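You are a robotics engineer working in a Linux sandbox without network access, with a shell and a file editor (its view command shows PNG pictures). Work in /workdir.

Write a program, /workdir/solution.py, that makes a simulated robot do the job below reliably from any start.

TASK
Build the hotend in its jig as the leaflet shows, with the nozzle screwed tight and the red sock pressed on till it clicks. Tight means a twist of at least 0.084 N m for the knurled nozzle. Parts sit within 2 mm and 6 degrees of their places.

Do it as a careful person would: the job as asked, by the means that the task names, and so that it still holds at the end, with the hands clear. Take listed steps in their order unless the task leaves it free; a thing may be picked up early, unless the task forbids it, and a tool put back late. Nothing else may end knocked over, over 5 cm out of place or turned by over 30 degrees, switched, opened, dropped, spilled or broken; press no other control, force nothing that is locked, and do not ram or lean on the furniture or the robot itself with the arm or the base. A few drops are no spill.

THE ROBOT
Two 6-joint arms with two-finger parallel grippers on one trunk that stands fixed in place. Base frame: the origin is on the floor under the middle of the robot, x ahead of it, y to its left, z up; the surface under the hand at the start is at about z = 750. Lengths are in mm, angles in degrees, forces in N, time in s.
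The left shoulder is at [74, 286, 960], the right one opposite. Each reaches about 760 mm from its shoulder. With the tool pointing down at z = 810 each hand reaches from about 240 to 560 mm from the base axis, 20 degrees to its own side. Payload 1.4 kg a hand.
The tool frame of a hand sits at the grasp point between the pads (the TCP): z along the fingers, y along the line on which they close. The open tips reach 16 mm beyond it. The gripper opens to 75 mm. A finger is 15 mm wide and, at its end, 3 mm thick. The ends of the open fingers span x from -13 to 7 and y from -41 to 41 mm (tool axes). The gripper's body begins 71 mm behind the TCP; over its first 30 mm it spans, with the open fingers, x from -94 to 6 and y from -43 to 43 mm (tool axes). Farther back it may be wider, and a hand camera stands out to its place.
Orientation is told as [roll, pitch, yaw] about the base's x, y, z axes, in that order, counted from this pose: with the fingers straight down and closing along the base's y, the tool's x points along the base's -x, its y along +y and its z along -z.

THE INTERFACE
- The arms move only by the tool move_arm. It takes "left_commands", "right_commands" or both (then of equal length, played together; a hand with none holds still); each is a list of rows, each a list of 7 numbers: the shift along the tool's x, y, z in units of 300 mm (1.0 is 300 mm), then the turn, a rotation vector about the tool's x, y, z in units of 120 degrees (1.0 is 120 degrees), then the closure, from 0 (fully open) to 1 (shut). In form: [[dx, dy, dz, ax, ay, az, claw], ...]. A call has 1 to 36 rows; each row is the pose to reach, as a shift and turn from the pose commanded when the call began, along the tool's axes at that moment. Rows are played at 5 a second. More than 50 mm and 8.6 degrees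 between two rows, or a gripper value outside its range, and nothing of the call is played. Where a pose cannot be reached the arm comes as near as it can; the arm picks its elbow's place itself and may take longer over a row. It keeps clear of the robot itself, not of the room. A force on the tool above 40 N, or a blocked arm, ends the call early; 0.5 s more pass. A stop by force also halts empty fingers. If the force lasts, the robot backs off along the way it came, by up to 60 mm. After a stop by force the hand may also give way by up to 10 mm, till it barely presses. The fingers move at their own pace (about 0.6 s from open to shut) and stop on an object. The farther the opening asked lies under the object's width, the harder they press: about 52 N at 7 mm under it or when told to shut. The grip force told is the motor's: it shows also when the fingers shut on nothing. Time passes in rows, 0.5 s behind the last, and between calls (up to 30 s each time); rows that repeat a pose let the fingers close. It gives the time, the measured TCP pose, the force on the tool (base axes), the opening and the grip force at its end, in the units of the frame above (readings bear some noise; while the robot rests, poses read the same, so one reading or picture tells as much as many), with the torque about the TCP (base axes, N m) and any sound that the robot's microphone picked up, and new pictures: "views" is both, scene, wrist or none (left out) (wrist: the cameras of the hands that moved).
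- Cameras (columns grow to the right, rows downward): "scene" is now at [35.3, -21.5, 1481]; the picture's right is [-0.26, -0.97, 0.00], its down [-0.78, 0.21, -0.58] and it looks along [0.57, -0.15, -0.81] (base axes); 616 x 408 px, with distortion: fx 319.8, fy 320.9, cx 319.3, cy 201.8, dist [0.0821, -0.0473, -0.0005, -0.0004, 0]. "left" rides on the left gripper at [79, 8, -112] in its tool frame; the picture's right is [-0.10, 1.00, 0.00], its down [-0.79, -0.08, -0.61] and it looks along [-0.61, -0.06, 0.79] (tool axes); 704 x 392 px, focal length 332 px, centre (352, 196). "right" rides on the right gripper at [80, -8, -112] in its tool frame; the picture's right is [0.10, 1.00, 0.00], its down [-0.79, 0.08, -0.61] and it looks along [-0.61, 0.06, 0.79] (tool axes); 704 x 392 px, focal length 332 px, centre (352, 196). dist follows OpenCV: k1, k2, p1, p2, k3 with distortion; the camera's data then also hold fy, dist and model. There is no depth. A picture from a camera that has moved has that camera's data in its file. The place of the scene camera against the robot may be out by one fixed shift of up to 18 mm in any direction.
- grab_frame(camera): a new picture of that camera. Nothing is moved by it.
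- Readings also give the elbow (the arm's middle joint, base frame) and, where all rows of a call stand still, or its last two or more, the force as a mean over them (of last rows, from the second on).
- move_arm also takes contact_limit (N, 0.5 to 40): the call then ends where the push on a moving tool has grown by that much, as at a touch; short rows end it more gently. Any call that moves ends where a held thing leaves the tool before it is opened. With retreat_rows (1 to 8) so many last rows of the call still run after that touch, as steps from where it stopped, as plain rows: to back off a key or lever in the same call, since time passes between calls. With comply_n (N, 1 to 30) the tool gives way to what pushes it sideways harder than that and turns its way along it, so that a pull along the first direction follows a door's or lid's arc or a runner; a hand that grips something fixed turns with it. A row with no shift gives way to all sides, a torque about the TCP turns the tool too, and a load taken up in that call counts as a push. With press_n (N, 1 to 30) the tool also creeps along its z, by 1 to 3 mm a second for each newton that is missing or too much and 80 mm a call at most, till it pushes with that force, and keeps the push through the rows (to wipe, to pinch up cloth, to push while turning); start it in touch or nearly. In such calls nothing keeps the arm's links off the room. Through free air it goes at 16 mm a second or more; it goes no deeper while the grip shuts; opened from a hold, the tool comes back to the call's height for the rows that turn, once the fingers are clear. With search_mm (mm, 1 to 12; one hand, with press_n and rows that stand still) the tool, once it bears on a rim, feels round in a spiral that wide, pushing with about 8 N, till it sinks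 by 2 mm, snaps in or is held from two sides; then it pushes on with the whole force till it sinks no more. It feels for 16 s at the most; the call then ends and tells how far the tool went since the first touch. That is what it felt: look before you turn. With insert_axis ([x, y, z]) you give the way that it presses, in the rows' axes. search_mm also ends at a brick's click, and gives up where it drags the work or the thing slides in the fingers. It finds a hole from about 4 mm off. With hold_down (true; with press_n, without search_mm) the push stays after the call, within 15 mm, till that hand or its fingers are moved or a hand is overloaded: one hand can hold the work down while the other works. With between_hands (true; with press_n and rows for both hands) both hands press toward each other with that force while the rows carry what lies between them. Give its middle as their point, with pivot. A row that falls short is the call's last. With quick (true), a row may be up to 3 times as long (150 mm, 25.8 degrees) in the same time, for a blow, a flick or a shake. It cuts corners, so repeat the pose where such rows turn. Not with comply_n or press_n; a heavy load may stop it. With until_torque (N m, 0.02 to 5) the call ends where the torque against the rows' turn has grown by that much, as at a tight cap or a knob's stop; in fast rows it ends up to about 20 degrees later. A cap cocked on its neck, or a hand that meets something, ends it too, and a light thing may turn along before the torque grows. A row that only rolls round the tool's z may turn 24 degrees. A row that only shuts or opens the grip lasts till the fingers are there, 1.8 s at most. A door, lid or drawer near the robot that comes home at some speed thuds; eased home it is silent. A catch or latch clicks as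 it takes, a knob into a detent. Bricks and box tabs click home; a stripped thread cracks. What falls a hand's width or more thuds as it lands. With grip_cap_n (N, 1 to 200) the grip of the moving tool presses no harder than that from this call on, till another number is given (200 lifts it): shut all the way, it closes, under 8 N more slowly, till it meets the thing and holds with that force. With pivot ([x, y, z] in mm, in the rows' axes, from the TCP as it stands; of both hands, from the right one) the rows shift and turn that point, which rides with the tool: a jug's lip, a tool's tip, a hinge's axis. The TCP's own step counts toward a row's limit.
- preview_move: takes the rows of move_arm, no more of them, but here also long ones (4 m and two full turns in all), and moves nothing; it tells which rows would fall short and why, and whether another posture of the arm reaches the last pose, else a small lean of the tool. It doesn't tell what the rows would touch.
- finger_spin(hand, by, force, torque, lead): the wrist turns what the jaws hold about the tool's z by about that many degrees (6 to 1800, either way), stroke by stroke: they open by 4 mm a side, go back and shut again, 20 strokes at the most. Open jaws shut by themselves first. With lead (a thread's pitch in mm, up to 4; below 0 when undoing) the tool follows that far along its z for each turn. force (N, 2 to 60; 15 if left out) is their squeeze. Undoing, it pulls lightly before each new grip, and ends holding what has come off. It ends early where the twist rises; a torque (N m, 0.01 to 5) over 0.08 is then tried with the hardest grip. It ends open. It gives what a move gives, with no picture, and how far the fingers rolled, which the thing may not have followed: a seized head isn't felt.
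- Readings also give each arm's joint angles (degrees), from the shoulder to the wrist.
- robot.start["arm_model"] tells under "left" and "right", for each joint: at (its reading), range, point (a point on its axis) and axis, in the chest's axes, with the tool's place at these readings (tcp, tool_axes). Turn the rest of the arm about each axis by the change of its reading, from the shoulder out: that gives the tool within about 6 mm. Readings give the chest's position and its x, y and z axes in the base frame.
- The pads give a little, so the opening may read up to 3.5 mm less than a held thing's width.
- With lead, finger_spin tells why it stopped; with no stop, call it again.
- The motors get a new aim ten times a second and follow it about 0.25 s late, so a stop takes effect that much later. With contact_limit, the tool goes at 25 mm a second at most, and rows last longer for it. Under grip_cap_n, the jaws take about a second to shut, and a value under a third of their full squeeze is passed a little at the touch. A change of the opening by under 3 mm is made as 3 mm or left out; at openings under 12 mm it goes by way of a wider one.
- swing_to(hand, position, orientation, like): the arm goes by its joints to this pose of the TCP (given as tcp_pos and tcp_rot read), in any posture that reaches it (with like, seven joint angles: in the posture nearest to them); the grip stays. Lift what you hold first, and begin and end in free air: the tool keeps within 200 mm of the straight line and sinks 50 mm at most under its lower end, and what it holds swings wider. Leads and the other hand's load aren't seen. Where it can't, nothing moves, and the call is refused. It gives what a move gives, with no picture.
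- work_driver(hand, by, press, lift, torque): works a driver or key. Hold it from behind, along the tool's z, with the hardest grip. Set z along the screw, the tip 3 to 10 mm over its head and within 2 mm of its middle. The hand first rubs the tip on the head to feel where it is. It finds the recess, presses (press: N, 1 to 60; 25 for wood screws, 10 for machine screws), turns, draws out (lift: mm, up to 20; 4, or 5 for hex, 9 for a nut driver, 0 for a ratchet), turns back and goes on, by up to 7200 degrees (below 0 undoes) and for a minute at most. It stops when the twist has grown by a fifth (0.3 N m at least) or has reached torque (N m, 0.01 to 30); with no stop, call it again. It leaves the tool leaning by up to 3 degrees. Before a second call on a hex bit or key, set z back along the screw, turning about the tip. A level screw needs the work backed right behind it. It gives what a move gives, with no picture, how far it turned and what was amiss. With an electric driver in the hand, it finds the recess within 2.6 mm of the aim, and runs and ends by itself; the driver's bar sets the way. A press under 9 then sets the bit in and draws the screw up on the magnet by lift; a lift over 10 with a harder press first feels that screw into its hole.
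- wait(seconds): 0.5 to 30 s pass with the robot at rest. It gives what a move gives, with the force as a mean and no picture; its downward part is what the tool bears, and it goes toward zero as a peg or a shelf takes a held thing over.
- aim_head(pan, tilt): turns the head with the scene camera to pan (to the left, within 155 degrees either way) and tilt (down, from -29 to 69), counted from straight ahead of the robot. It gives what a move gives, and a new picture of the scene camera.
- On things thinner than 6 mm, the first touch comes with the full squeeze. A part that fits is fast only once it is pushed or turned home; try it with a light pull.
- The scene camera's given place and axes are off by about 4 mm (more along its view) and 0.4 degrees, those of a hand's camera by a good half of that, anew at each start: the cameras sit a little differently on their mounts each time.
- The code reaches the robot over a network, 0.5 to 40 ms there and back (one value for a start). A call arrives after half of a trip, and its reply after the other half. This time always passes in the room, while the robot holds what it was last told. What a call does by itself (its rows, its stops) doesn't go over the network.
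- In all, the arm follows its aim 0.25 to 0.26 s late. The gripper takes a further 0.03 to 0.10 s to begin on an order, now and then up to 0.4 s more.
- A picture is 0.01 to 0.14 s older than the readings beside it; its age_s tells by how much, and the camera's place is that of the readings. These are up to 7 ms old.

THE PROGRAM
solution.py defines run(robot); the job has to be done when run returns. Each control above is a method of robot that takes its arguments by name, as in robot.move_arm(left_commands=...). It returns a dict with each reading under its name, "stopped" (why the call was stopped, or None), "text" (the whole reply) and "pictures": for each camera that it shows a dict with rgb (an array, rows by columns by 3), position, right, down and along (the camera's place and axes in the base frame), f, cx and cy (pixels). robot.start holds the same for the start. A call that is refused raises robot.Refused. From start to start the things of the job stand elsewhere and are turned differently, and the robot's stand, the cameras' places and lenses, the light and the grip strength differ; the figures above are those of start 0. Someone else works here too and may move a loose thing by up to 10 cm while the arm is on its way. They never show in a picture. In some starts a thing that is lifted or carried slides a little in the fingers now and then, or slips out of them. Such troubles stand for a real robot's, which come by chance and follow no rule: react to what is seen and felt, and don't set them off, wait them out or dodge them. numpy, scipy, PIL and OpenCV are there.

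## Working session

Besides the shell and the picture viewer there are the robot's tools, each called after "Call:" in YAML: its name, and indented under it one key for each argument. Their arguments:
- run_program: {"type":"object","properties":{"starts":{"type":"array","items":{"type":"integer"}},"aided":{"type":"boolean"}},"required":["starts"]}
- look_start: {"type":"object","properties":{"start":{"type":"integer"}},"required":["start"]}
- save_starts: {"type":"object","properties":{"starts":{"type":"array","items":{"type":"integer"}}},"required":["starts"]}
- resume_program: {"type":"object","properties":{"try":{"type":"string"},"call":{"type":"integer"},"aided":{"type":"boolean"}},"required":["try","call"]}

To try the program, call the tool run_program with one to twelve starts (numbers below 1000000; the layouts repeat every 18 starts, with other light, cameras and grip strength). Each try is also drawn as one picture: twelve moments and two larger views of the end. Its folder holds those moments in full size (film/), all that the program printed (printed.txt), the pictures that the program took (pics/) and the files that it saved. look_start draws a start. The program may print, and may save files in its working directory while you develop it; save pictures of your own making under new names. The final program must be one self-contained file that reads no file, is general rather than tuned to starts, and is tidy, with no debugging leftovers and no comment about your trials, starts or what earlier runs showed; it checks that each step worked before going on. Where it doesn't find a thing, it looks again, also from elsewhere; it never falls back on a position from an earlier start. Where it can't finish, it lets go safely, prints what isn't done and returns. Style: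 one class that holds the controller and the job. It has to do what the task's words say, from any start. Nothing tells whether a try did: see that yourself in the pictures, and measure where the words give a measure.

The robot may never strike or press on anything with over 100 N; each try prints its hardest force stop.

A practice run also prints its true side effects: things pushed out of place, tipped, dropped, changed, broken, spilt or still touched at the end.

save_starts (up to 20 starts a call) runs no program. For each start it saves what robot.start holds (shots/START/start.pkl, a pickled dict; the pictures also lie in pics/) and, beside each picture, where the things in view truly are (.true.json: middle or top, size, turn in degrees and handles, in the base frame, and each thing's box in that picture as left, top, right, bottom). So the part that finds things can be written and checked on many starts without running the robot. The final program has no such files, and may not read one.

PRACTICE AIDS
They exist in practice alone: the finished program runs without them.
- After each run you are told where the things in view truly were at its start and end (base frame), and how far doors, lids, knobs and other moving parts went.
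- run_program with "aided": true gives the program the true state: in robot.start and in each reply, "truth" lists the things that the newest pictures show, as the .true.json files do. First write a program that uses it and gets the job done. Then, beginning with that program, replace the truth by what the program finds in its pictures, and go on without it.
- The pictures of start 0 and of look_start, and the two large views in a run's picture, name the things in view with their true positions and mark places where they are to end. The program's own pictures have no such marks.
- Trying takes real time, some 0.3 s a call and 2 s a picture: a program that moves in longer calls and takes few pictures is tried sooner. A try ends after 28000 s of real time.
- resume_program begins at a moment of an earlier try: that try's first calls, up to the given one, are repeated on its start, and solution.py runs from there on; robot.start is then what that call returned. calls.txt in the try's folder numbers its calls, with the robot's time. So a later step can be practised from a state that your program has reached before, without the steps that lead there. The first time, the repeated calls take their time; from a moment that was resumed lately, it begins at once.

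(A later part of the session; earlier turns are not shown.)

```bash
cd /workdir; cat src/e_search.py src/f_plan.py; cat devjob.py; cat sol_dev.py; cat ed.py
```

```text
from e_belief import *

BENCH = 750.0
AREA = np.stack(np.meshgrid(np.arange(200, 680, 2.5), np.arange(-520, 440, 2.5), [BENCH]), -1)[:, :, 0]
# material: what marks a thing out, at `centre`, over about `radius`. least: the score that it has in poor light.
# par: the score that other things can reach. rests, props: the turns about x and y in which it can lie on a flat top,
# and on a rim or in a holder.
Looks = namedtuple('Looks', 'material centre radius least par rests props')
LOOKS = {
    'tray': Looks(BLUE, (0, 0, 5), 45, 2.0, 2.45, [(0, 0)], []),
    'jig': Looks(GREY, (0, 0, 18), 38, 1.85, 2.1, [(0, 0)], []),
    'shroud': Looks(TEAL, (0, 0, 13), 19, 1.9, 2.15, [(0, 0), (90, 0), (-90, 0), (180, 0), (0, 90), (0, -90)], []),
    'sock': Looks(RED, (0, 0, 11), 13, 1.9, 2.4, [(0, 0), (0, 90), (0, 180)], []),
    'core': Looks(COPPER, (0, 0, 9), 9, 1.75, 2.2, [(0, 0), (0, 90), (0, 180)], [(0, 25)]),
    'cooler': Looks(METAL, (0, 0, 28), 17, 1.9, 2.1, [(0, 0), (97.5, 0), (0, 97.5)], []),
    'fan': Looks(BLACK, (0, 0, 15), 13, 1.9, 2.45, [(0, 0), (90, 0), (-90, 0)], []),
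    'ring': Looks(WHITE, (0, 0, 5), 9, 1.55, 2.4, [(0, 0), (0, 90)], []),
    'nozzle': Looks(BRASS, (0, 0, 35), 6, 1.7, 2.25, [(0, 82.5)], [(0, 0), (0, 98)]),
}
# The trays' and jigs' tops on which a part may lie: half length, half width and height.
FLOORS = {'tray': (158, 46, 4), 'jig': (45, 35, 15.5)}
ROUND = ('ring', 'core', 'nozzle', 'sock')
NOZZLE_HOLDER = (-108, -18)
# Levels of trust in a thing's place: how far its best fit scored above par.
LOST, LIKELY, SURE, CERTAIN = -1.0, -0.25, 0.0, 0.2


def upright(position, yaw=0.0):
    return frame(position, turn(Z, yaw))


def resting(name, rest, step):
    """The poses, `step` degrees apart, in which a thing lies that way with its centre over the origin."""
    rotation = turn(X, rest[0]) @ turn(Y, rest[1])
    low = 0 if name in FLOORS else (SHAPES[name].corners @ rotation[2]).min()
    pose = frame(-np.r_[rotation[:2] @ LOOKS[name].centre, low], rotation)
    yaws = np.arange(-180, 0, step) if name == 'tray' else np.arange(0, 360, step)
    return [upright(0 * Z, yaw) @ pose for yaw in (yaws[:1] if name in ROUND and rest[1] % 180 == 0 else yaws)]


def rest_spread(name, pose, across, yaw):
    """The covariance of a thing that is taken to rest at a pose."""
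    rise, tilt = (0.2, 0.1) if name in FLOORS else (2.5, 7) if name == 'nozzle' else (1.5, 4)
    return about(pose[:3, :3] @ LOOKS[name].centre, spread(across, across, rise, tilt, tilt, yaw))


def reach_of_sight(name):
    return 500 if name in FLOORS else 310


def patches(view, name, others, odds):
    """The places of the bench at which a thing's colour stands out most, weighed by their odds, the best first."""
    looks, maps = LOOKS[name], view.maps[:, PAD:-PAD, PAD:-PAD]
    colour = np.sqrt(maps[2 + looks.material]) * (np.hypot(maps[0], maps[1]) if looks.material == METAL else 1)
    for shape, pose in others:
        for triangle in view.project(apply(pose, shape.triangles)):
            cv2.fillConvexPoly(colour, np.int32(triangle), 0)
    places = AREA + Z * looks.centre[2] * (0.3 if name == 'nozzle' else 1)
    seen = apply(view.room, places)
    flat = cv2.remap(colour, np.float32(view.project(seen)), None, cv2.INTER_LINEAR)
    inner, outer = (cv2.GaussianBlur(flat, (0, 0), share * looks.radius / 2.5) for share in (0.55, 1.6))
    strength = (inner - 0.8 * outer) * odds * (np.linalg.norm(seen, axis=2) < reach_of_sight(name))
    found = []
    while strength.max() > max([0.04] + [0.3 * peak for peak, _ in found]) and len(found) < 5:
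        found.append((strength.max(), places.reshape(-1, 3)[strength.argmax()]))
        strength[np.linalg.norm(places - found[-1][1], axis=2) < 1.3 * looks.radius + 4] = 0
    return [place for _, place in found]


def search(view, name, shape, place, others, floor):
    """Fits of a thing lying in any of its ways about a place, each with the resting pose that it began from.
    `floor` tells the height of a place."""
    looks, eye, guesses = LOOKS[name], inverse(view.room)[:3, 3], []

    def lying(pose, through):
        spot = eye + (through - eye) * (floor(through) + apply(pose, looks.centre)[2] - eye[2]) / (through - eye)[2]
        return shifted(pose, [*spot[:2], floor(spot)])

    reach = (0.5 * looks.radius + 5) * view.focal / max(apply(view.room, place)[2], 50) * {'tray': 2.5, 'nozzle': 2}.get(name, 1)
    for rest in looks.rests + looks.props:
        tried = []
        for pose in resting(name, rest, 5 if name == 'tray' else 15):
            expected = view.room @ lying(pose, place)
            outline = view.outline(shape, expected, others, 100)
            if outline[3] > 0.4 and len(outline[0]) > 20:
                score, shift = view.slide(outline, expected, reach)
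                tried.append((score, lying(pose, apply(inverse(view.room), shift @ apply(expected, looks.centre)))))
        guesses += sorted(tried, key=lambda guess: -guess[0])[:3]
    guesses.sort(key=lambda guess: -guess[0])
    axes = block_diag(*[view.room[:3, :3]] * 2)
    for score, pose in guesses[:6]:
        if score > max(0.3, 0.7 * guesses[0][0]):
            expected = view.room @ pose
            covariance = axes @ rest_spread(name, pose, 2, 6) @ axes.T + about((view.room - expected)[:3, 3], view.doubt)
            fit = match(view, shape, expected, covariance, others, 12)
            if fit.share > 0.4:
                yield fit, pose


def hub_contrast(view, seen):
    """How much paler than its frame the fan's hub is on the side that faces the camera."""
    face = 5 * np.sign(inverse(seen)[1, 3])
    rings = np.array(on_edge([circle(radius, face, 15) for radius in (2, 3.5, 11, 14)]))
    brightness = cv2.remap(view.colour[..., 2], np.float32(view.project(apply(seen, rings))), None, cv2.INTER_LINEAR)
    return np.median(brightness[:2]) - np.median(brightness[2:])
from e_search import *

OPENING = 75.0
# support, seat: the part it sits on and where. entry, short, proud: how far above the seat it first meets a rim, is
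# let go and comes to rest. ways: equal ways round. grips: closing direction, width and point on the part.
# bites: how far the fingertips reach past that point. squeeze: the grip force. cant: the forward tilt with which
# its edge catches the rim of its seat as it slides ahead.
Part = namedtuple('Part', 'support seat entry short proud ways grips bites squeeze cant')
PARTS = {
    'cooler': Part('jig', (0, 7.9, 15.5), 12, 0, 0, 2, [(0, 22, (0, 0, 38)), (90, 28, (0, 0, 38))], (7, 4), 25, 4),
    'shroud': Part('cooler', (0, -7.05, 15.4), 32, 0, 0, 1, [(a, 37, (0, 3, 20)) for a in (90, 270)], (8, 4), 20, 0),
    'fan': Part('shroud', (0, -12.7, 2.7), 26, 9, 0, 1,
                [(a, w, (0, 0, 24)) for a, w in ((0, 10), (90, 30), (180, 10), (270, 30))], (5, 3), 15, 0),
    'ring': Part('cooler', (0, 0, 44.5), 3.5, 0, 0, 36, [(0, 18, (0, 0, 6))], (3.5, 2), 20, -5),
    'core': Part('ring', (0, 0, 6), 4, 0, 0, 36, [(0, 20, (0, 0, 10.5))], (5, 3), 25, 5),
    'nozzle': Part('core', (0, 0, -14.3), 30.1, 10, 6, 36, [(0, 12.6, (0, 0, 34.5))], (3.5, 2), 40, 0),
    'sock': Part('core', (0, 0, 5.8), 19, 5, 1, 36, [(0, 26, (0, 0, 15))], (7, 4), 5, 0),
}
# Grips from the side, for a part that lies so that its usual ones are out of the question.
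SPARE_GRIPS = {'shroud': [(a, 42, (x, 0, 13)) for a in (0, 180) for x in (-14, 14)], 'nozzle': [(0, 5.2, (0, 0, z)) for z in (10, 19)]}
Grasp = namedtuple('Grasp', 'pose width gap cost')


def hand_pose(position, yaw=0.0, pitch=0.0):
    """A tool pose: fingers down, leaned by `pitch` about the closing line, then turned about the vertical."""
    return frame(position, turn(Z, yaw) @ turn(Y, pitch) @ DOWN)


def finger_points(width):
    heights = np.array([16, 12, 7, 1, -5, -11, -20, -30, -42, -52])
    back, thick = (np.interp(-heights, [-16, 11, 42, 62], sizes) for sizes in ([-7.5, -30, -62, -90], [2.9, 7.6, 20.4, 27]))
    return np.concatenate([np.c_[6.2 + (back - 6.2) * share, side * (width / 2 + thick * out), heights] for side in (1, -1)
                           for share, out in ((0, 0), (0, 1), (0.33, 0.7), (0.67, 0.4), (1, 0.2))])


def lattice(*sides):
    return np.stack(np.meshgrid(*sides), -1).reshape(-1, len(sides))


BODY = np.r_[lattice(np.linspace(-94, 6, 5), np.linspace(-45, 45, 5), [-64, -100]),
             lattice([20, 45], [0], [-118]), lattice([72, 100], [-22, 0, 22], [-108, -142])]


def grasps_of(name):
    """The ways of holding a part, each with a price."""
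    part, corners, grasps = PARTS[name], SHAPES[name].corners, []
    for direction, width, point in part.grips + SPARE_GRIPS.get(name, []):
        spare = (direction, width, point) not in part.grips
        for pitch in [*range(-140, -39, 10), *range(40, 141, 10)] if spare else range(-160, 161, 5):
            for rank, bite in enumerate(part.bites):
                pose = hand_pose(point, direction, pitch) @ frame([2, 0, bite - 16])
                x, y, z = apply(inverse(pose), corners).T
                if not ((np.abs(y) > width / 2 + 1) & (z < 18) & (x < 6.5) & (x > 0.9 * z - 23)).any():
                    grasps += [Grasp(pose, width, gap, 0.5 * rank + cost + 3 * spare) for gap, cost in ((12, 0), (6, 0.7))]
    return grasps


def ways_round(name, pose):
    """The poses in which a part looks the same as in this one."""
    ways = PARTS[name].ways
    return np.array([pose @ upright(0 * Z, yaw) for yaw in np.arange(ways) * 360 / ways])


def stages_of(name, terrain):
    """Poses on the free bench before the tray in which a part can be put down, each with a price for its risk."""
    spots = lattice(np.arange(260, np.clip(terrain.tray[0] - 105, 300, 370), 30), np.arange(-200, 201, 40), [BENCH])
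    rings = circle(1, 0)[None] * np.array([0, 15, 30, 45])[:, None, None]
    blocked = np.array([terrain.above(spot + rings, 3).min() < -1 for spot in spots])
    spots = [spots[(np.linalg.norm(spots[:, :2] - [330, y], axis=1) + 1000 * blocked).argmin()] for y in (-50, 50)]
    return [(shifted(pose, spot), 3 if k else 0) for spot in spots
            for k, rest in enumerate(LOOKS[name].rests) for pose in resting(name, rest, 20)]


class Terrain:
    """What the hand has to keep clear of: the known things as a height map, and the gear behind them as a wall."""
    CORNER, SIZE, MARGINS = np.array([100, -600]), (1200, 700), (0, 1, 3, 7)

    def __init__(self, poses, without):
        self.tray, self.jig = (poses.get(name, frame(X * 400))[:3, 3] for name in FLOORS)
        heights = np.full(self.SIZE, BENCH, np.float32)
        heights[:, int(self.tray[0] + 70 - self.CORNER[0]):] = BENCH + 5
        triangles = [triangle for name, pose in poses.items() if name not in without
                     for triangle in apply(pose, SHAPES[name].triangles)]
        for triangle in sorted(triangles, key=lambda triangle: triangle[:, 2].max()):
            cv2.fillConvexPoly(heights, np.int32((triangle[:, :2] - self.CORNER) * 8), float(triangle[:, 2].max()), shift=3)
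        self.heights = [cv2.dilate(heights, cv2.getStructuringElement(cv2.MORPH_ELLIPSE, (2 * m + 1,) * 2)) for m in self.MARGINS]

    def above(self, points, level=0):
        """How far points lie above the map, as widened by the margin of that level."""
        cells = np.clip((points[..., :2] - self.CORNER + 0.5).astype(int), 0, np.array(self.SIZE[::-1]) - 1)
        return points[..., 2] - self.heights[level][cells[..., 1], cells[..., 0]]

    def before_wall(self, points):
        lean = np.maximum(points[..., 2] - BENCH - 55, 0) * 0.45
        wall = np.where(np.abs(points[..., 1] - self.jig[1]) < 100, max(self.tray[0], self.jig[0]), self.tray[0]) + 62
        wall = wall + np.where(np.abs(points[..., 1] - self.tray[1]) < 110, np.minimum(lean, 35), lean)
        return np.where(points[..., 2] < BENCH + 30, 30, wall - points[..., 0])

    def cost(self, hand, poses, joints, widths):
        """A price for holding the tool at each of these poses; about 10 and more where it would touch."""
        def placed(points):
            return points @ poses[:, :3, :3].transpose(0, 2, 1) + poses[:, None, :3, 3]

        shut = finger_points(0)
        tips = placed(shut + (finger_points(1) - shut) * widths[:, None, None])
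        wrist = spins(Z, SIDES[hand] * joints[:, 0]) @ spins(Y, joints[:, 1:4].sum(1) - np.pi)
        motor = placed(-TCP_FROM_WRIST[None]) + lattice([-30, 105], [-30, 30], [-33, 45]) @ wrist.transpose(0, 2, 1)
        body = np.concatenate([placed(BODY), motor], 1)
        cost = 0
        for level, (weight, need) in enumerate(((4, 0.3), (1, 0.8), (0.4, 1.3))):
            cost = cost + weight * np.clip(need - self.above(tips, level).min(1), 0, 4)
        lowest, nearest = self.above(body, 3).min(1), self.before_wall(np.concatenate([body, tips], 1)).min(1)
        trunk = np.where((np.abs(body[..., 1]) < 220) & (body[..., 2] < 950), 185 - body[..., 0], 0).max(1)
        return cost + (np.maximum(trunk, 0) / 6) ** 2 + (np.maximum(12 - lowest, 0) / 4) ** 2 + (np.maximum(15 - nearest, 0) / 10) ** 2
"dev subclass: logging, truth"
import sys; sys.path.insert(0,'/workdir/src')
from g_job import *
import g_job,pickle,copy,time,traceback
np.set_printoptions(precision=1,suppress=True,linewidth=200)
NAMES={'hotend jig':'jig','hotend tray':'tray','finned cooler':'cooler','fan shroud':'shroud','small fan':'fan','insulator ring':'ring','heater core':'core','knurled nozzle':'nozzle','silicone sock':'sock'}
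def d6(v): return np.r_[v[:3],np.degrees(v[3:])]
def slim(b):
    b=copy.deepcopy(b); b.covariance=b.covariance.astype(np.float32); return b
class Spy:
    def __init__(s,robot,job):
        s.r,s.job,s.n=robot,job,0; s.start=robot.start; s.Refused=robot.Refused
    def __getattr__(s,name):
        def call(**kw):
            s.n+=1; r=getattr(s.r,name)(**kw); s.job.called(name,kw,r); return r
        return call
class Stop(BaseException): pass
class Dev(Assembler):
    until=None
    def __init__(s,robot):
        s.out=open('log.txt','w'); s.looks_log=[]; s.truth={}; s.t0=time.time(); s.pending=None; s.setbacks=0
        s.take(robot.start); Assembler.__init__(s,Spy(robot,s)); g_job.print=s.printed
    def printed(s,text): s.say('PRINT',text)
    def say(s,*a): print(*a,file=s.out,flush=True)
    def take(s,r):
        for t in r.get('truth',[]):
            if t['name'] in NAMES: s.truth[NAMES[t['name']]]=t
    def called(s,name,kw,r):
        s.take(r); s.lastr=r
        if r.get('time',0)>s.max_time: raise Stop
        hand=kw.get('hand') or ('left' if 'left_commands' in kw else 'right' if 'right_commands' in kw else None)
        if hand and 'time' in r: s.pending=(name,hand,{k:v for k,v in kw.items() if k not in('hand','views','position','orientation','like') and 'commands' not in k})
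    def note(s,r):
        Assembler.note(s,r)
        if s.pending:
            name,h,kw=s.pending; s.pending=None; T=s.belief.pose(h)
            extra=[l for l in r['text'].split('\n') if l.strip() and not l.startswith(('time','left_','right_','chest','head pan')) and 'joints allow' not in l and 'stop' not in l]
            s.say(f"#{s.robot.n} t={r['time']:.0f} {name[:5]} {h[0]} {T[:3,3]} ypr={Rotation.from_matrix(T[:3,:3]@DOWN).as_euler('ZYX',degrees=True).round()} F={np.round(r.get(h+'_mean force',r[h+'_force'])).astype(int)} tz={r[h+'_torque'][2]} w={r[h+'_width']} g={r[h+'_finger_force']:.0f}",kw or '',r['stopped'] or '',*extra)
    def look(s):
        v=Assembler.look(s); hand=s.hand; v.n=s.robot.n; p={k:x for k,x in s.lastr['pictures'][hand].items() if k!='rgb'}
        s.looks_log.append(dict(n=v.n,hand=hand,pic=p,white=s.white[hand],width=s.width(hand),belief=slim(s.belief),trust=dict(s.trust),truth=dict(s.truth),seen=[NAMES.get(t['name']) for t in s.lastr.get('truth',[])],fits=[]))
        return v
    def vs(s,name):
        t=s.truth.get(name); T=s.belief.pose(name)
        if not t: return f'at {s.centre(name)}'
        c=apply(T,Z*SHAPES[name].corners[:,2].max()/2)
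        return f"vs truth {c-t['centre']} yaw {np.degrees(np.arctan2(T[1,0],T[0,0])):.0f}/{t['yaw']:.0f} tilt {np.degrees(np.arccos(min(1,T[2,2]))):.0f}/{t['tilt']}"
    def track(s,view,name,*a):
        before=s.belief.pose(name); sc=Assembler.track(s,view,name,*a); T=s.belief.pose(name)
        if sc is not None:
            s.looks_log[-1]['fits'].append((name,sc,s.belief.relative(name,view.camera)[0]))
            s.say(f'   #{view.n} {name} {sc:.2f} moved {d6(offset(T,before))}',s.vs(name))
        return sc
    def seek(s,view,name,places=None):
        t=time.process_time(); was=s.trust[name]; r=Assembler.seek(s,view,name,places)
        if r: s.say(f'   #{view.n} SEEK {name} {s.trust[name]:.2f} beat {was:.2f} {time.process_time()-t:.0f}s',s.vs(name)); s.looks_log[-1]['fits'].append((name,s.trust[name],s.belief.relative(name,view.camera)[0]))
        else: s.say(f'   #{view.n} noseek {name} {time.process_time()-t:.0f}s')
        return r
    def face_label(s,view):
        seen=s.belief.relative('fan',view.camera)[0]; s.say(f'   #{view.n} HUB {hub_contrast(view,seen):.2f} side {unit(inverse(seen)[:3,3])[1]:.2f}'); return Assembler.face_label(s,view)
    def plan(s,name):
        t=time.process_time(); r=Assembler.plan(s,name); e=lambda T:Rotation.from_matrix(T[:3,:3]@DOWN).as_euler('ZYX',degrees=True).round()
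        s.say('PLAN',name,r[0],np.array(s.total),f'w{r[1].width}+{r[1].gap}',e(r[2]),e(r[3]),'' if r[4] is None else f'STAGE {r[4][:3,3]}',f'{time.process_time()-t:.0f}s'); return r
    def stroke(s):
        r=Assembler.stroke(s); s.say('STROKE',r[0],r[1],r[2][0],r[2][-1]); return r
    def follow(s,hand,poses,*a,**k):
        Assembler.follow(s,hand,poses,*a,**k); n=s.held()
        if n and sys._getframe(1).f_code.co_name=='insert': s.err(n)
    def confirm(s,name,proud):
        try: Assembler.confirm(s,name,proud)
        finally:
            t,j=s.truth.get(name),s.truth.get('jig')
            if t and j: s.say('SEATED',name,s.belief.parents[name],'est',(inverse(s.seat_of(name))@s.belief.pose(name))[:3,3],'true',turn(Z,-j['yaw'])@(np.array(t['centre'])-[*j['centre'][:2],0]),t['foot_top_z'][0],'tilt',t['tilt'],'yaw',(t['yaw']-j['yaw']+180)%360-180)
    def advance(s):
        step=s.held() or s.undone()[0]; s.checkpoint(str(s.robot.n)); s.say('STEP',step,'held' if s.held() else '',f'#{s.robot.n}')
        if s.until and s.until(s): raise Stop
        Assembler.advance(s)
    def attempt(s,*a):
        ok=Assembler.attempt(s,*a); s.setbacks+=not ok
        if s.setbacks>s.max_setbacks: raise Stop
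        return ok
    max_setbacks=6; max_time=1500
    def save(s):
        pickle.dump(s.looks_log,open('looks.pkl','wb')); print('calls',s.robot.n,'real %.0f cpu %.0f'%(time.time()-s.t0,time.process_time()),'setbacks',s.setbacks,'left',s.undone())
    def guard(s,f):
        try: f()
        except Stop: pass
        except Exception: s.say(traceback.format_exc()); print(traceback.format_exc()[-400:])
        s.save()
    def err(s,name):
        seat=s.seat_of(name); T=inverse(seat)@s.belief.pose(name); R=seat[:3,:3]; st=360/PARTS[name].ways; e=np.r_[R@T[:3,3],np.degrees(R@T[:3,2])[:2],(np.degrees(np.arctan2(T[1,0],T[0,0]))+st/2)%st-st/2]; s.say('      ERR',name,e); return e
    def checkpoint(s,tag,**kw):
        pickle.dump(({k:v for k,v in s.__dict__.items() if k not in('robot','out','looks_log','lastr','until')},s.robot.n,kw),open(f'cp_{tag}.pkl','wb'))
    @classmethod
    def restore(c,robot,path):
        s=c.__new__(c); d,n,s.kw=pickle.load(open(path,'rb')); s.__dict__.update(d); s.robot=Spy(robot,s); s.robot.n=n; s.out=open('log.txt','w'); s.looks_log=[]; s.t0=time.time(); s.take(robot.start); s.setbacks=0; g_job.print=s.printed; return s
    def carry_on(s):
        while s.undone():
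            if not s.attempt(s.advance): s.attempt(s.back_off)
        for h in SIDES: s.park(h)
import sys; sys.path.insert(0,'/workdir')
from devjob import *
def run(robot):
    j=Dev(robot)
    def main():
        j.attempt(j.survey); j.carry_on()
    j.guard(main)
import re
def sub(f,a,b):
    s=open(f).read(); assert s.count(a)==1,(f,a,s.count(a)); open(f,'w').write(s.replace(a,b))
def between(f,a,b,new):
    s=open(f).read(); i=s.index(a); j=s.index(b,i) if b else len(s); open(f,'w').write(s[:i]+new+s[j:])
J,P,S,B,D='src/g_job.py','src/f_plan.py','src/e_search.py','src/e_belief.py','devjob.py'
```

```bash
cd /workdir; sed -n 1,370p src/g_job.py
```

```text
from f_plan import *

FLIGHT = BENCH + 130
OTHER = {'left': 'right', 'right': 'left'}
PINCH = np.array([-2.0, 0.0, 11.0])
THREAD_PITCH = 1.0
# The twists (N m) that end a stroke: while the nozzle is run down, tightened and tested.
TWISTS = (0.12, 0.3, 0.11)
# How far behind and beside its aim a part is set down, try after try, and whether it is slid in at a cant.
PECKS = ((0, 0, False), (0, 0, True), (1, 0, False), (0, 1, True), (0, -1, True), (-1, 0, False), (2, 0, True),
         (0.5, 1.5, False), (0.5, -1.5, False), (-2, 0, True))


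class Trouble(Exception):
    """A step that did not work out."""


class Assembler:
    """The controller and the job: it finds the parts with the hand cameras and builds the hotend from them."""

    def __init__(self, robot):
        self.robot, start = robot, robot.start
        self.stands = {hand: frame(np.array(start['arm_model'][hand]['point'][0]) * [1, 1, 0] + start['chest position'])
                       for hand in SIDES}
        self.belief = Belief(self.stands)
        self.turned, self.tight, self.clicked, self.fumbles = 0, False, False, Counter()
        self.note(start)
        self.aim, self.claw, self.white = dict(self.belief.joints), dict.fromkeys(SIDES, 0.0), {}
        self.trust = dict.fromkeys(LOOKS, LOST)
        self.hand, self.grasp, self.take_anew = 'left', None, False
        for hand in SIDES:
            picture = start['pictures'][hand]
            axes = Rotation.from_matrix(np.array([picture[axis] for axis in ('right', 'down', 'along')]).T).as_matrix()
            mount = inverse(self.reading(hand)) @ frame(picture['position'], axes)
            self.belief.put((hand, 'camera'), mount, spread(1.3, 1.3, 3.5, 0.2, 0.2, 0.2, mount[:3, :3]), hand)
            self.white[hand] = np.median(picture['rgb'][20:120].reshape(-1, 3), 0)

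    # ---- What is known ----

    def reading(self, hand):
        turned = Rotation.from_euler('xyz', self.reply[hand + '_tcp_rot'], degrees=True).as_matrix()
        return frame(self.reply[hand + '_tcp_pos'], turned @ DOWN)

    def width(self, hand):
        return self.reply[hand + '_width']

    def note(self, reply):
        """Take in the readings of a reply, and notice if the sock clicks or the held part is gone."""
        self.reply, name = reply, self.held()
        self.clicked |= self.tight and any(sound in str(reply.get('heard')) for sound in ('snap', 'click'))
        for hand in SIDES:
            self.belief.arm_read(hand, solve(hand, inverse(self.stands[hand]) @ self.reading(hand)))
        if name and self.width(self.hand) < 3:
            self.belief.put(name, upright([*self.centre(name)[:2], BENCH]), spread(*[5] * 6))
            self.trust[name] = LOST

    def held(self):
        return next((name for name in PARTS if self.belief.parents.get(name) in SIDES), None)

    def seated(self):
        return [name for name, part in PARTS.items() if self.belief.parents.get(name) == part.support]

    def known(self, *without):
        return [name for name in LOOKS if self.trust[name] >= SURE and name not in without]

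    def centre(self, name):
        return apply(self.belief.pose(name), LOOKS[name].centre)

    def seat_of(self, name):
        return self.belief.pose(PARTS[name].support) @ frame(PARTS[name].seat)

    def height(self, name):
        """How far a part is above its seat."""
        return (inverse(self.seat_of(name)) @ self.belief.pose(name))[2, 3]

    def terrain(self, *without):
        return Terrain({name: self.belief.pose(name) for name in SHAPES
                        if self.trust[name] > LIKELY or name in FLOORS and name in self.belief.values}, without)

    # ---- Moving ----

    def moved(self, hand, aim, reply, may_stop=False):
        """Take in the reply to a move, and make sure that the move went through with what the hand held."""
        name = self.held()
        self.note(reply)
        self.aim[hand] = self.belief.joints[hand] if reply['stopped'] else aim
        self.belief.flex[hand] = (self.belief.joints[hand] - self.aim[hand]) * FLEX
        if name != self.held():
            raise Trouble(f'the {name} slipped out of the fingers')
        if reply['stopped'] and not may_stop:
            raise Trouble(f'the arm was stopped: {reply["stopped"]}')

    def play(self, hand, aims, width=None, **options):
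        """Send joint aims as rows, with more rows between those that lie far apart."""
        if width is not None:
            self.claw[hand] = float(np.clip(1 - width / OPENING, 0, 1))
        path = [self.aim[hand]]
        for aim in aims:
            step = offset(links(hand, aim)[0], links(hand, path[-1])[0])
            count = int(max(np.linalg.norm(step[:3]) / 30, np.linalg.norm(step[3:]) / (7 * DEGREE))) + 1
            path += list(np.linspace(path[-1], aim, count + 1)[1:])
        for first in range(1, len(path), 36):
            batch, start = path[first:first + 36], inverse(links(hand, self.aim[hand])[0])
            steps = [start @ links(hand, aim)[0] for aim in batch]
            rows = [[*map(float, np.r_[step[:3, 3] / 300, np.degrees(rotvec(step[:3, :3])) / 120]), self.claw[hand]]
                    for step in steps]
            reply = self.robot.move_arm(**{hand + '_commands': rows}, views='none', **options)
            self.moved(hand, batch[-1], reply, 'until_torque' in options)
            if reply['stopped']:
                return

    def aims_along(self, hand, poses):
        """Joint aims that lead the tool through true poses, each joint led by its lag and slack."""
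        place, aim, aims = self.belief.joints[hand] + self.belief.slack[hand], self.aim[hand], []
        for pose in poses:
            wanted = self.belief.joints_for(hand, pose)
            way = wanted - place
            moves = np.abs(way) > 0.07 * DEGREE
            led = np.where(way > 0, np.maximum(wanted + SLACK + LAG_UP, aim + 0.7 * way),
                           np.minimum(wanted - SLACK - LAG_DOWN, aim + 0.7 * way))
            aim = np.clip(np.where(moves, led, aim), *JOINT_RANGE)
            place = np.where(moves, wanted, place)
            aims.append(aim)
        return aims

    def follow(self, hand, poses, width=None, push=0.0, **options):
        """Lead the tool through true poses, its fingertips pushing down with a force."""
        aims = [aim + give(hand, aim, apply(links(hand, aim)[0], PINCH), -Z * push) for aim in self.aims_along(hand, poses)]
        self.play(hand, aims + aims[-1:], width, **options)

    def line(self, hand, goal, pace=12.0, width=None):
        """Lead the tool straight to a true pose, by `pace` mm a row."""
        here = self.belief.pose(hand)
        way = offset(goal, here)
        count = int(np.clip(max(np.linalg.norm(way[:3]), np.linalg.norm(way[3:]) * 150) / pace + 1, 1, 24))
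        self.follow(hand, [nudged(here, way * k / count) for k in range(1, count + 1)], width)

    def lift(self, hand, height):
        self.line(hand, shifted(self.belief.pose(hand), Z * height), 6)

    def settle(self, hand, goal, tolerance, tries=3):
        """Lead the tool to a pose, and make up for what it falls short. Tells whether nothing held it up."""
        for _ in range(tries):
            self.line(hand, goal, 8)
            miss = offset(self.belief.pose(hand), goal)[:3]
            if np.linalg.norm(miss * [1, 1, 0.6]) < tolerance or miss[2] > 6:
                break
        return miss[2] < 3.5

    def grip(self, hand, width, **options):
        self.play(hand, [self.aim[hand]] * 2, width, **options)

    def relax(self, hand):
        """Bring the aim to where the arm is, so that it presses on nothing."""
        self.play(hand, [self.belief.joints[hand]] * 2)

    def swing(self, hand, goal):
        """Go to a true pose by the joints, through free air."""
        aim = np.clip(self.belief.joints_for(hand, goal), *JOINT_RANGE)
        pose = self.stands[hand] @ links(hand, aim)[0]
        turned = Rotation.from_matrix(pose[:3, :3] @ DOWN).as_euler('xyz', degrees=True)
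        self.moved(hand, aim, self.robot.swing_to(hand=hand, position=pose[:3, 3].tolist(), orientation=turned.tolist(),
                                                  like=np.insert(np.degrees(aim), 2, 0).tolist()))

    def raised(self, hand, pose, height):
        """A pose lifted by so much and, where that is high, drawn back a little to stay in reach."""
        inward = unit((self.stands[hand] - pose)[:3, 3] * [1, 1, 0])
        return shifted(pose, Z * height + inward * 0.35 * max(height - 30, 0))

    def fly(self, hand, goal):
        """Rise and swing to a high pose, on a way that sags no lower and bulges no farther ahead than its ends."""
        here = self.belief.pose(hand)
        if here[2, 3] < FLIGHT - 10:
            self.line(hand, self.raised(hand, here, FLIGHT - here[2, 3]), 25)
        ends = np.array([self.belief.pose(hand), goal])
        middle = self.stands[hand] @ links(hand, solve(hand, inverse(self.stands[hand]) @ ends).mean(0))[0]
        sag, bulge = ends[:, 2, 3].min() - middle[2, 3], middle[0, 3] - max(ends[:, 0, 3].max(), 400)
        if sag > 10 or bulge > 5:
            self.swing(hand, shifted(middle, [-20 - max(bulge, 0), 0, max(sag, 0)]))
        self.swing(hand, goal)

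    def park(self, hand):
        rest = hand_pose([240, -SIDES[hand] * 420, 960], -SIDES[hand] * 33)
        if np.linalg.norm(offset(rest, self.belief.pose(hand))[:3]) > 40:
            self.fly(hand, rest)

    def travel(self, hand, goal, width=None):
        """Bring the tool to a pose, passing over all that stands on the bench, with the other arm out of the way."""
        self.park(OTHER[hand])
        self.hand = hand
        self.fly(hand, self.raised(hand, goal, max(FLIGHT - goal[2, 3], 0)))
        self.line(hand, goal, 20, width)

    # ---- Seeing ----

    def look(self):
        hand = self.hand
        view = View(self.robot.grab_frame(camera=hand)['pictures'][hand], self.white[hand])
        view.camera, view.fingers = (hand, 'camera'), fingers(self.width(hand))
        return view

    def calibrate(self, hand):
        """Find where a hand's camera truly sits, from the fingers as it sees them at three openings."""
        self.hand, views = hand, []
        for width in (OPENING, 35, 0):
            self.grip(hand, width)
            views.append(self.look())
        expected, _, covariance = self.belief.relative(hand, (hand, 'camera'))
        self.belief.learn(hand, (hand, 'camera'), *match_fingers(views, expected, covariance))

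    def view_of(self, target, distance, aside, hands=SIDES):
        """A picture of a point from about that far and that side, by the hand that gets there best; or None."""
        terrain, choices = self.terrain(self.held()), []
        pitches, beyond, shares = lattice(np.arange(-15, -56, -5), [0, 30, 60], [0, 0.5, 1]).T
        for hand in [self.hand] if self.held() else hands:
            outward, eye = (target - self.stands[hand][:3, 3])[:2], self.belief.values[hand, 'camera'][:3, 3]
            yaws = aside + shares * np.degrees(np.arctan2(*outward[::-1]))
            poses = np.array([hand_pose(target, yaw, pitch) @ frame(-eye - turn(Y, -20) @ Z * (distance + more))
                              for yaw, pitch, more in zip(yaws, pitches, beyond)])
            costs = self.costs(terrain, hand, poses, 0 * beyond) + beyond / 30 + shares
            choices.append((costs.min() + 0.5 * (hand != self.hand) + np.hypot(*outward) / 120, hand, poses[costs.argmin()]))
        cost, hand, pose = min(choices, key=lambda choice: choice[0])
        if cost < 12:
            self.travel(hand, pose, None if self.held() else 0)
            return self.look()
        return None

    def shapes_in(self, view, names):
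        """The fingers and the named things, as shapes with their poses against the camera."""
        camera = inverse(self.belief.pose(view.camera))
        return [(shape, camera @ self.belief.pose(key))
                for shape, key in [(view.fingers, self.hand), *[(SHAPES[name], name) for name in names]]]

    def unrest(self, name):
        """The covariances of how far a thing may drift between two looks, and of how far a jolt may take it."""
        parent, value = self.belief.parents[name], self.belief.values[name]
        pivot = PINCH - value[:3, 3] if parent in SIDES else value[:3, :3] @ LOOKS[name].centre
        if name in FLOORS:
            sizes = (0.15, 0.15, 0, 0, 0, 0.15), (6, 6, 0, 0, 0, 5)
        elif parent in SIDES:
            sizes = (0.2, 0.05, 0.2, 0.1, 0.5, 0.1), (3, 0.2, 3, 1.5, 10, 1.5)
        else:
            sizes = ((0.05, 0.05, 0, 0, 0, 0), (2, 2, 4, 7, 7, 3)) if parent else ([0.1] * 6, (4, 4, 1, 5, 5, 10))
        return [about(pivot, spread(*size)) for size in sizes]

    def shape_of(self, name):
        """A thing's shape; that of the soft sock is squashed while the fingers hold it."""
        if name == self.held() == 'sock':
            return Shape(*SHAPES[name].skins_at(np.diag([1, min((self.width(self.hand) + 0.5) / self.grasp.width, 1), 1, 1])))
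        return SHAPES[name]

    def learn(self, view, name, fit, steady=False):
        """Take in a fit, the less so the weaker it is; the tray's round rim shows no sharp edges. A fit that comes as
        a surprise tells of a jolt or, if the thing is held steady by its seat, is wrong."""
        weight = np.clip((fit.score - LOOKS[name].least) / 0.4, 0.3, 1) ** 2 / (25 if name == 'tray' else 1)
        expected, _, covariance = self.belief.relative(name, view.camera)
        miss = offset(fit.seen, expected)
        if miss @ np.linalg.solve(covariance + np.linalg.inv(fit.evidence * weight), miss) > 25:
            if steady:
                return
            self.belief.loosen(name, self.unrest(name)[1])
            if name == 'jig':
                self.belief.doubt_arm(self.hand)
        self.belief.learn(name, view.camera, fit.seen, fit.evidence * weight)

    def track(self, view, name, in_doubt=False):
        """Look for a thing where it is expected, or where a jolt may have taken it, and learn from what is seen.
        Gives the fit's score above the least, or None where too little of the thing is in sight to tell."""
        (drift, jolt), steady = self.unrest(name), name in self.seated() and not in_doubt
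        self.belief.loosen(name, drift)
        expected, jacobian, covariance = self.belief.relative(name, view.camera)
        if np.linalg.norm(expected[:3, 3]) > reach_of_sight(name):
            return None
        shape, others, own = self.shape_of(name), self.shapes_in(view, self.known(name)), jacobian[:, self.belief.slot(name)]
        fit, least = match(view, shape, expected, covariance, others), LOOKS[name].least
        if fit.share and (in_doubt or fit.score < 2.6 and not steady):
            wide = match(view, shape, expected, covariance + own @ jolt @ own.T + spread(2, 2, 2, 1, 1, 1), others, 60)
            fit = wide if wide.score > max(fit.score + 0.1, least + 0.25, 2) else fit
        if fit.score > least:
            self.learn(view, name, fit, steady)
        return fit.score - least if fit.score > least or fit.share > 0.45 else None

    def missing(self, view, *names):
        """Track things in a view. True where some of them should show in it, and none does."""
        scores = [score for name in dict.fromkeys(names) if (score := self.track(view, name)) is not None]
        return bool(scores) and max(scores) < -0.1

    def odds(self, name, places):
        """How likely a thing is to be at these places: most so on the tray, least so among the gear behind it."""
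        if name == 'tray':
            return np.interp(places[..., 0], [560, 640], [1, 0])
        behind = np.interp(places[..., 0] - self.centre('tray')[0], [58, 72, 130, 135], [1, 0.6, 0.5, 0])
        on_tray = (np.abs(apply(inverse(self.belief.pose('tray')), places)[..., :2]) < FLOORS['tray'][:2]).all(-1)
        return np.where(on_tray, 1.0 if name in PARTS else 0.2, behind * (0.85 if name in PARTS else 1))

    def seek(self, view, name, places=None):
        """Search a view for a thing (the jig with all that sits in it), everywhere or about some places. Take up the
        best fit if it deserves more trust than the thing has, and tell whether it does."""
        view.room, _, view.doubt = self.belief.relative(None, view.camera)
        riders = self.seated() if name == 'jig' else []
        shape = Shape(*SHAPES[name].skins, *[skin for part in riders
                                             for skin in SHAPES[part].skins_at(self.belief.relative(part, name)[0])])
        floors = [(inverse(self.belief.pose(floor)), FLOORS[floor]) for floor in self.known(*PARTS) if name in PARTS]

        def floor(point):
            return BENCH + max([0] + [size[2] for pose, size in floors if (np.abs(apply(pose, point)[:2]) < size[:2]).all()])

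        def merit(fit, rest):
            centre = apply(rest, LOOKS[name].centre)
            if name == 'nozzle' and rest[2, 2] > 0.9 and np.linalg.norm(apply(floors[0][0], centre)[:2] - NOZZLE_HOLDER) > 10:
                return LOST
            toppled = name != 'nozzle' and rest[2, 2] < 0.8
            return fit.score - LOOKS[name].par - 0.5 * (1 - self.odds(name, centre)) - 0.15 * toppled

        if places is None:
            places = patches(view, name, self.shapes_in(view, self.known(name, *FLOORS, *riders)), self.odds(name, AREA))
            if name in self.belief.values and np.linalg.norm(apply(view.room, self.centre(name))) < reach_of_sight(name):
                places.append(self.centre(name))
        others, best = self.shapes_in(view, self.known(name, *riders)), (max(self.trust[name] + 0.08, LIKELY), None, None)
        for place in places:
            fits = [(merit(fit, rest), fit, rest) for fit, rest in search(view, name, shape, place, others, floor)]
            best = max([best, *fits], key=lambda each: each[0])
            if best[0] > CERTAIN:
                break
        trust, fit, rest = best
        if fit:
            self.belief.put(name, rest, rest_spread(name, rest, 30, 30))
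            self.learn(view, name, fit)
            self.trust[name] = trust
        return bool(fit)

    def scan(self, view, names):
        """Check that loose things still are where they were, and search the view for those that aren't certain."""
        for name in names:
            if self.belief.parents.get(name) or name != 'tray' and self.trust['tray'] < SURE:
                continue
            if self.trust[name] >= SURE and self.missing(view, name, *(self.seated() if name == 'jig' else [])):
                self.trust[name] = LOST
            if self.trust[name] < CERTAIN:
                self.seek(view, name)

    def survey(self):
        """Have each hand find its camera's place and look over the bench, then look closer at the tray's ends."""
        for hand in SIDES:
            self.park(hand)
            self.calibrate(hand)
            if view := self.view_of(np.array([465, -120 * SIDES[hand], BENCH]), 380, 0, [hand]):
                self.scan(view, FLOORS)
        for name in FLOORS:
            if self.trust[name] < SURE:
                self.find(name)
        for along in (-100, 100):
            if view := self.view_of(apply(self.belief.pose('tray'), X * along), 230, 0):
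                self.scan(view, LOOKS)

    def lookouts(self, name):
        """Points at which to look for a thing, the likeliest first, each with a distance and a side."""
        near = 330 if name in FLOORS else 230
        if name in self.belief.values:
            yield from ((self.centre(name), near, aside) for aside in (0, 35, -35))
        if name in FLOORS:
            yield from ((np.array([470, y, BENCH]), 380, 0) for y in ((60, -220) if name == 'tray' else (-220, 60)))
        else:
            yield from ((apply(self.belief.pose('tray'), X * along), near, aside) for aside in (30, -30) for along in (-110, 110))
        yield from ((point, near, aside) for aside in (0, 30) for point in lattice([480, 330], range(-400, 351, 150), [BENCH]))

    def find(self, name):
        """Look from one place after another till a thing is found."""
        self.trust[name] = LOST
        for count, lookout in enumerate(self.lookouts(name)):
```

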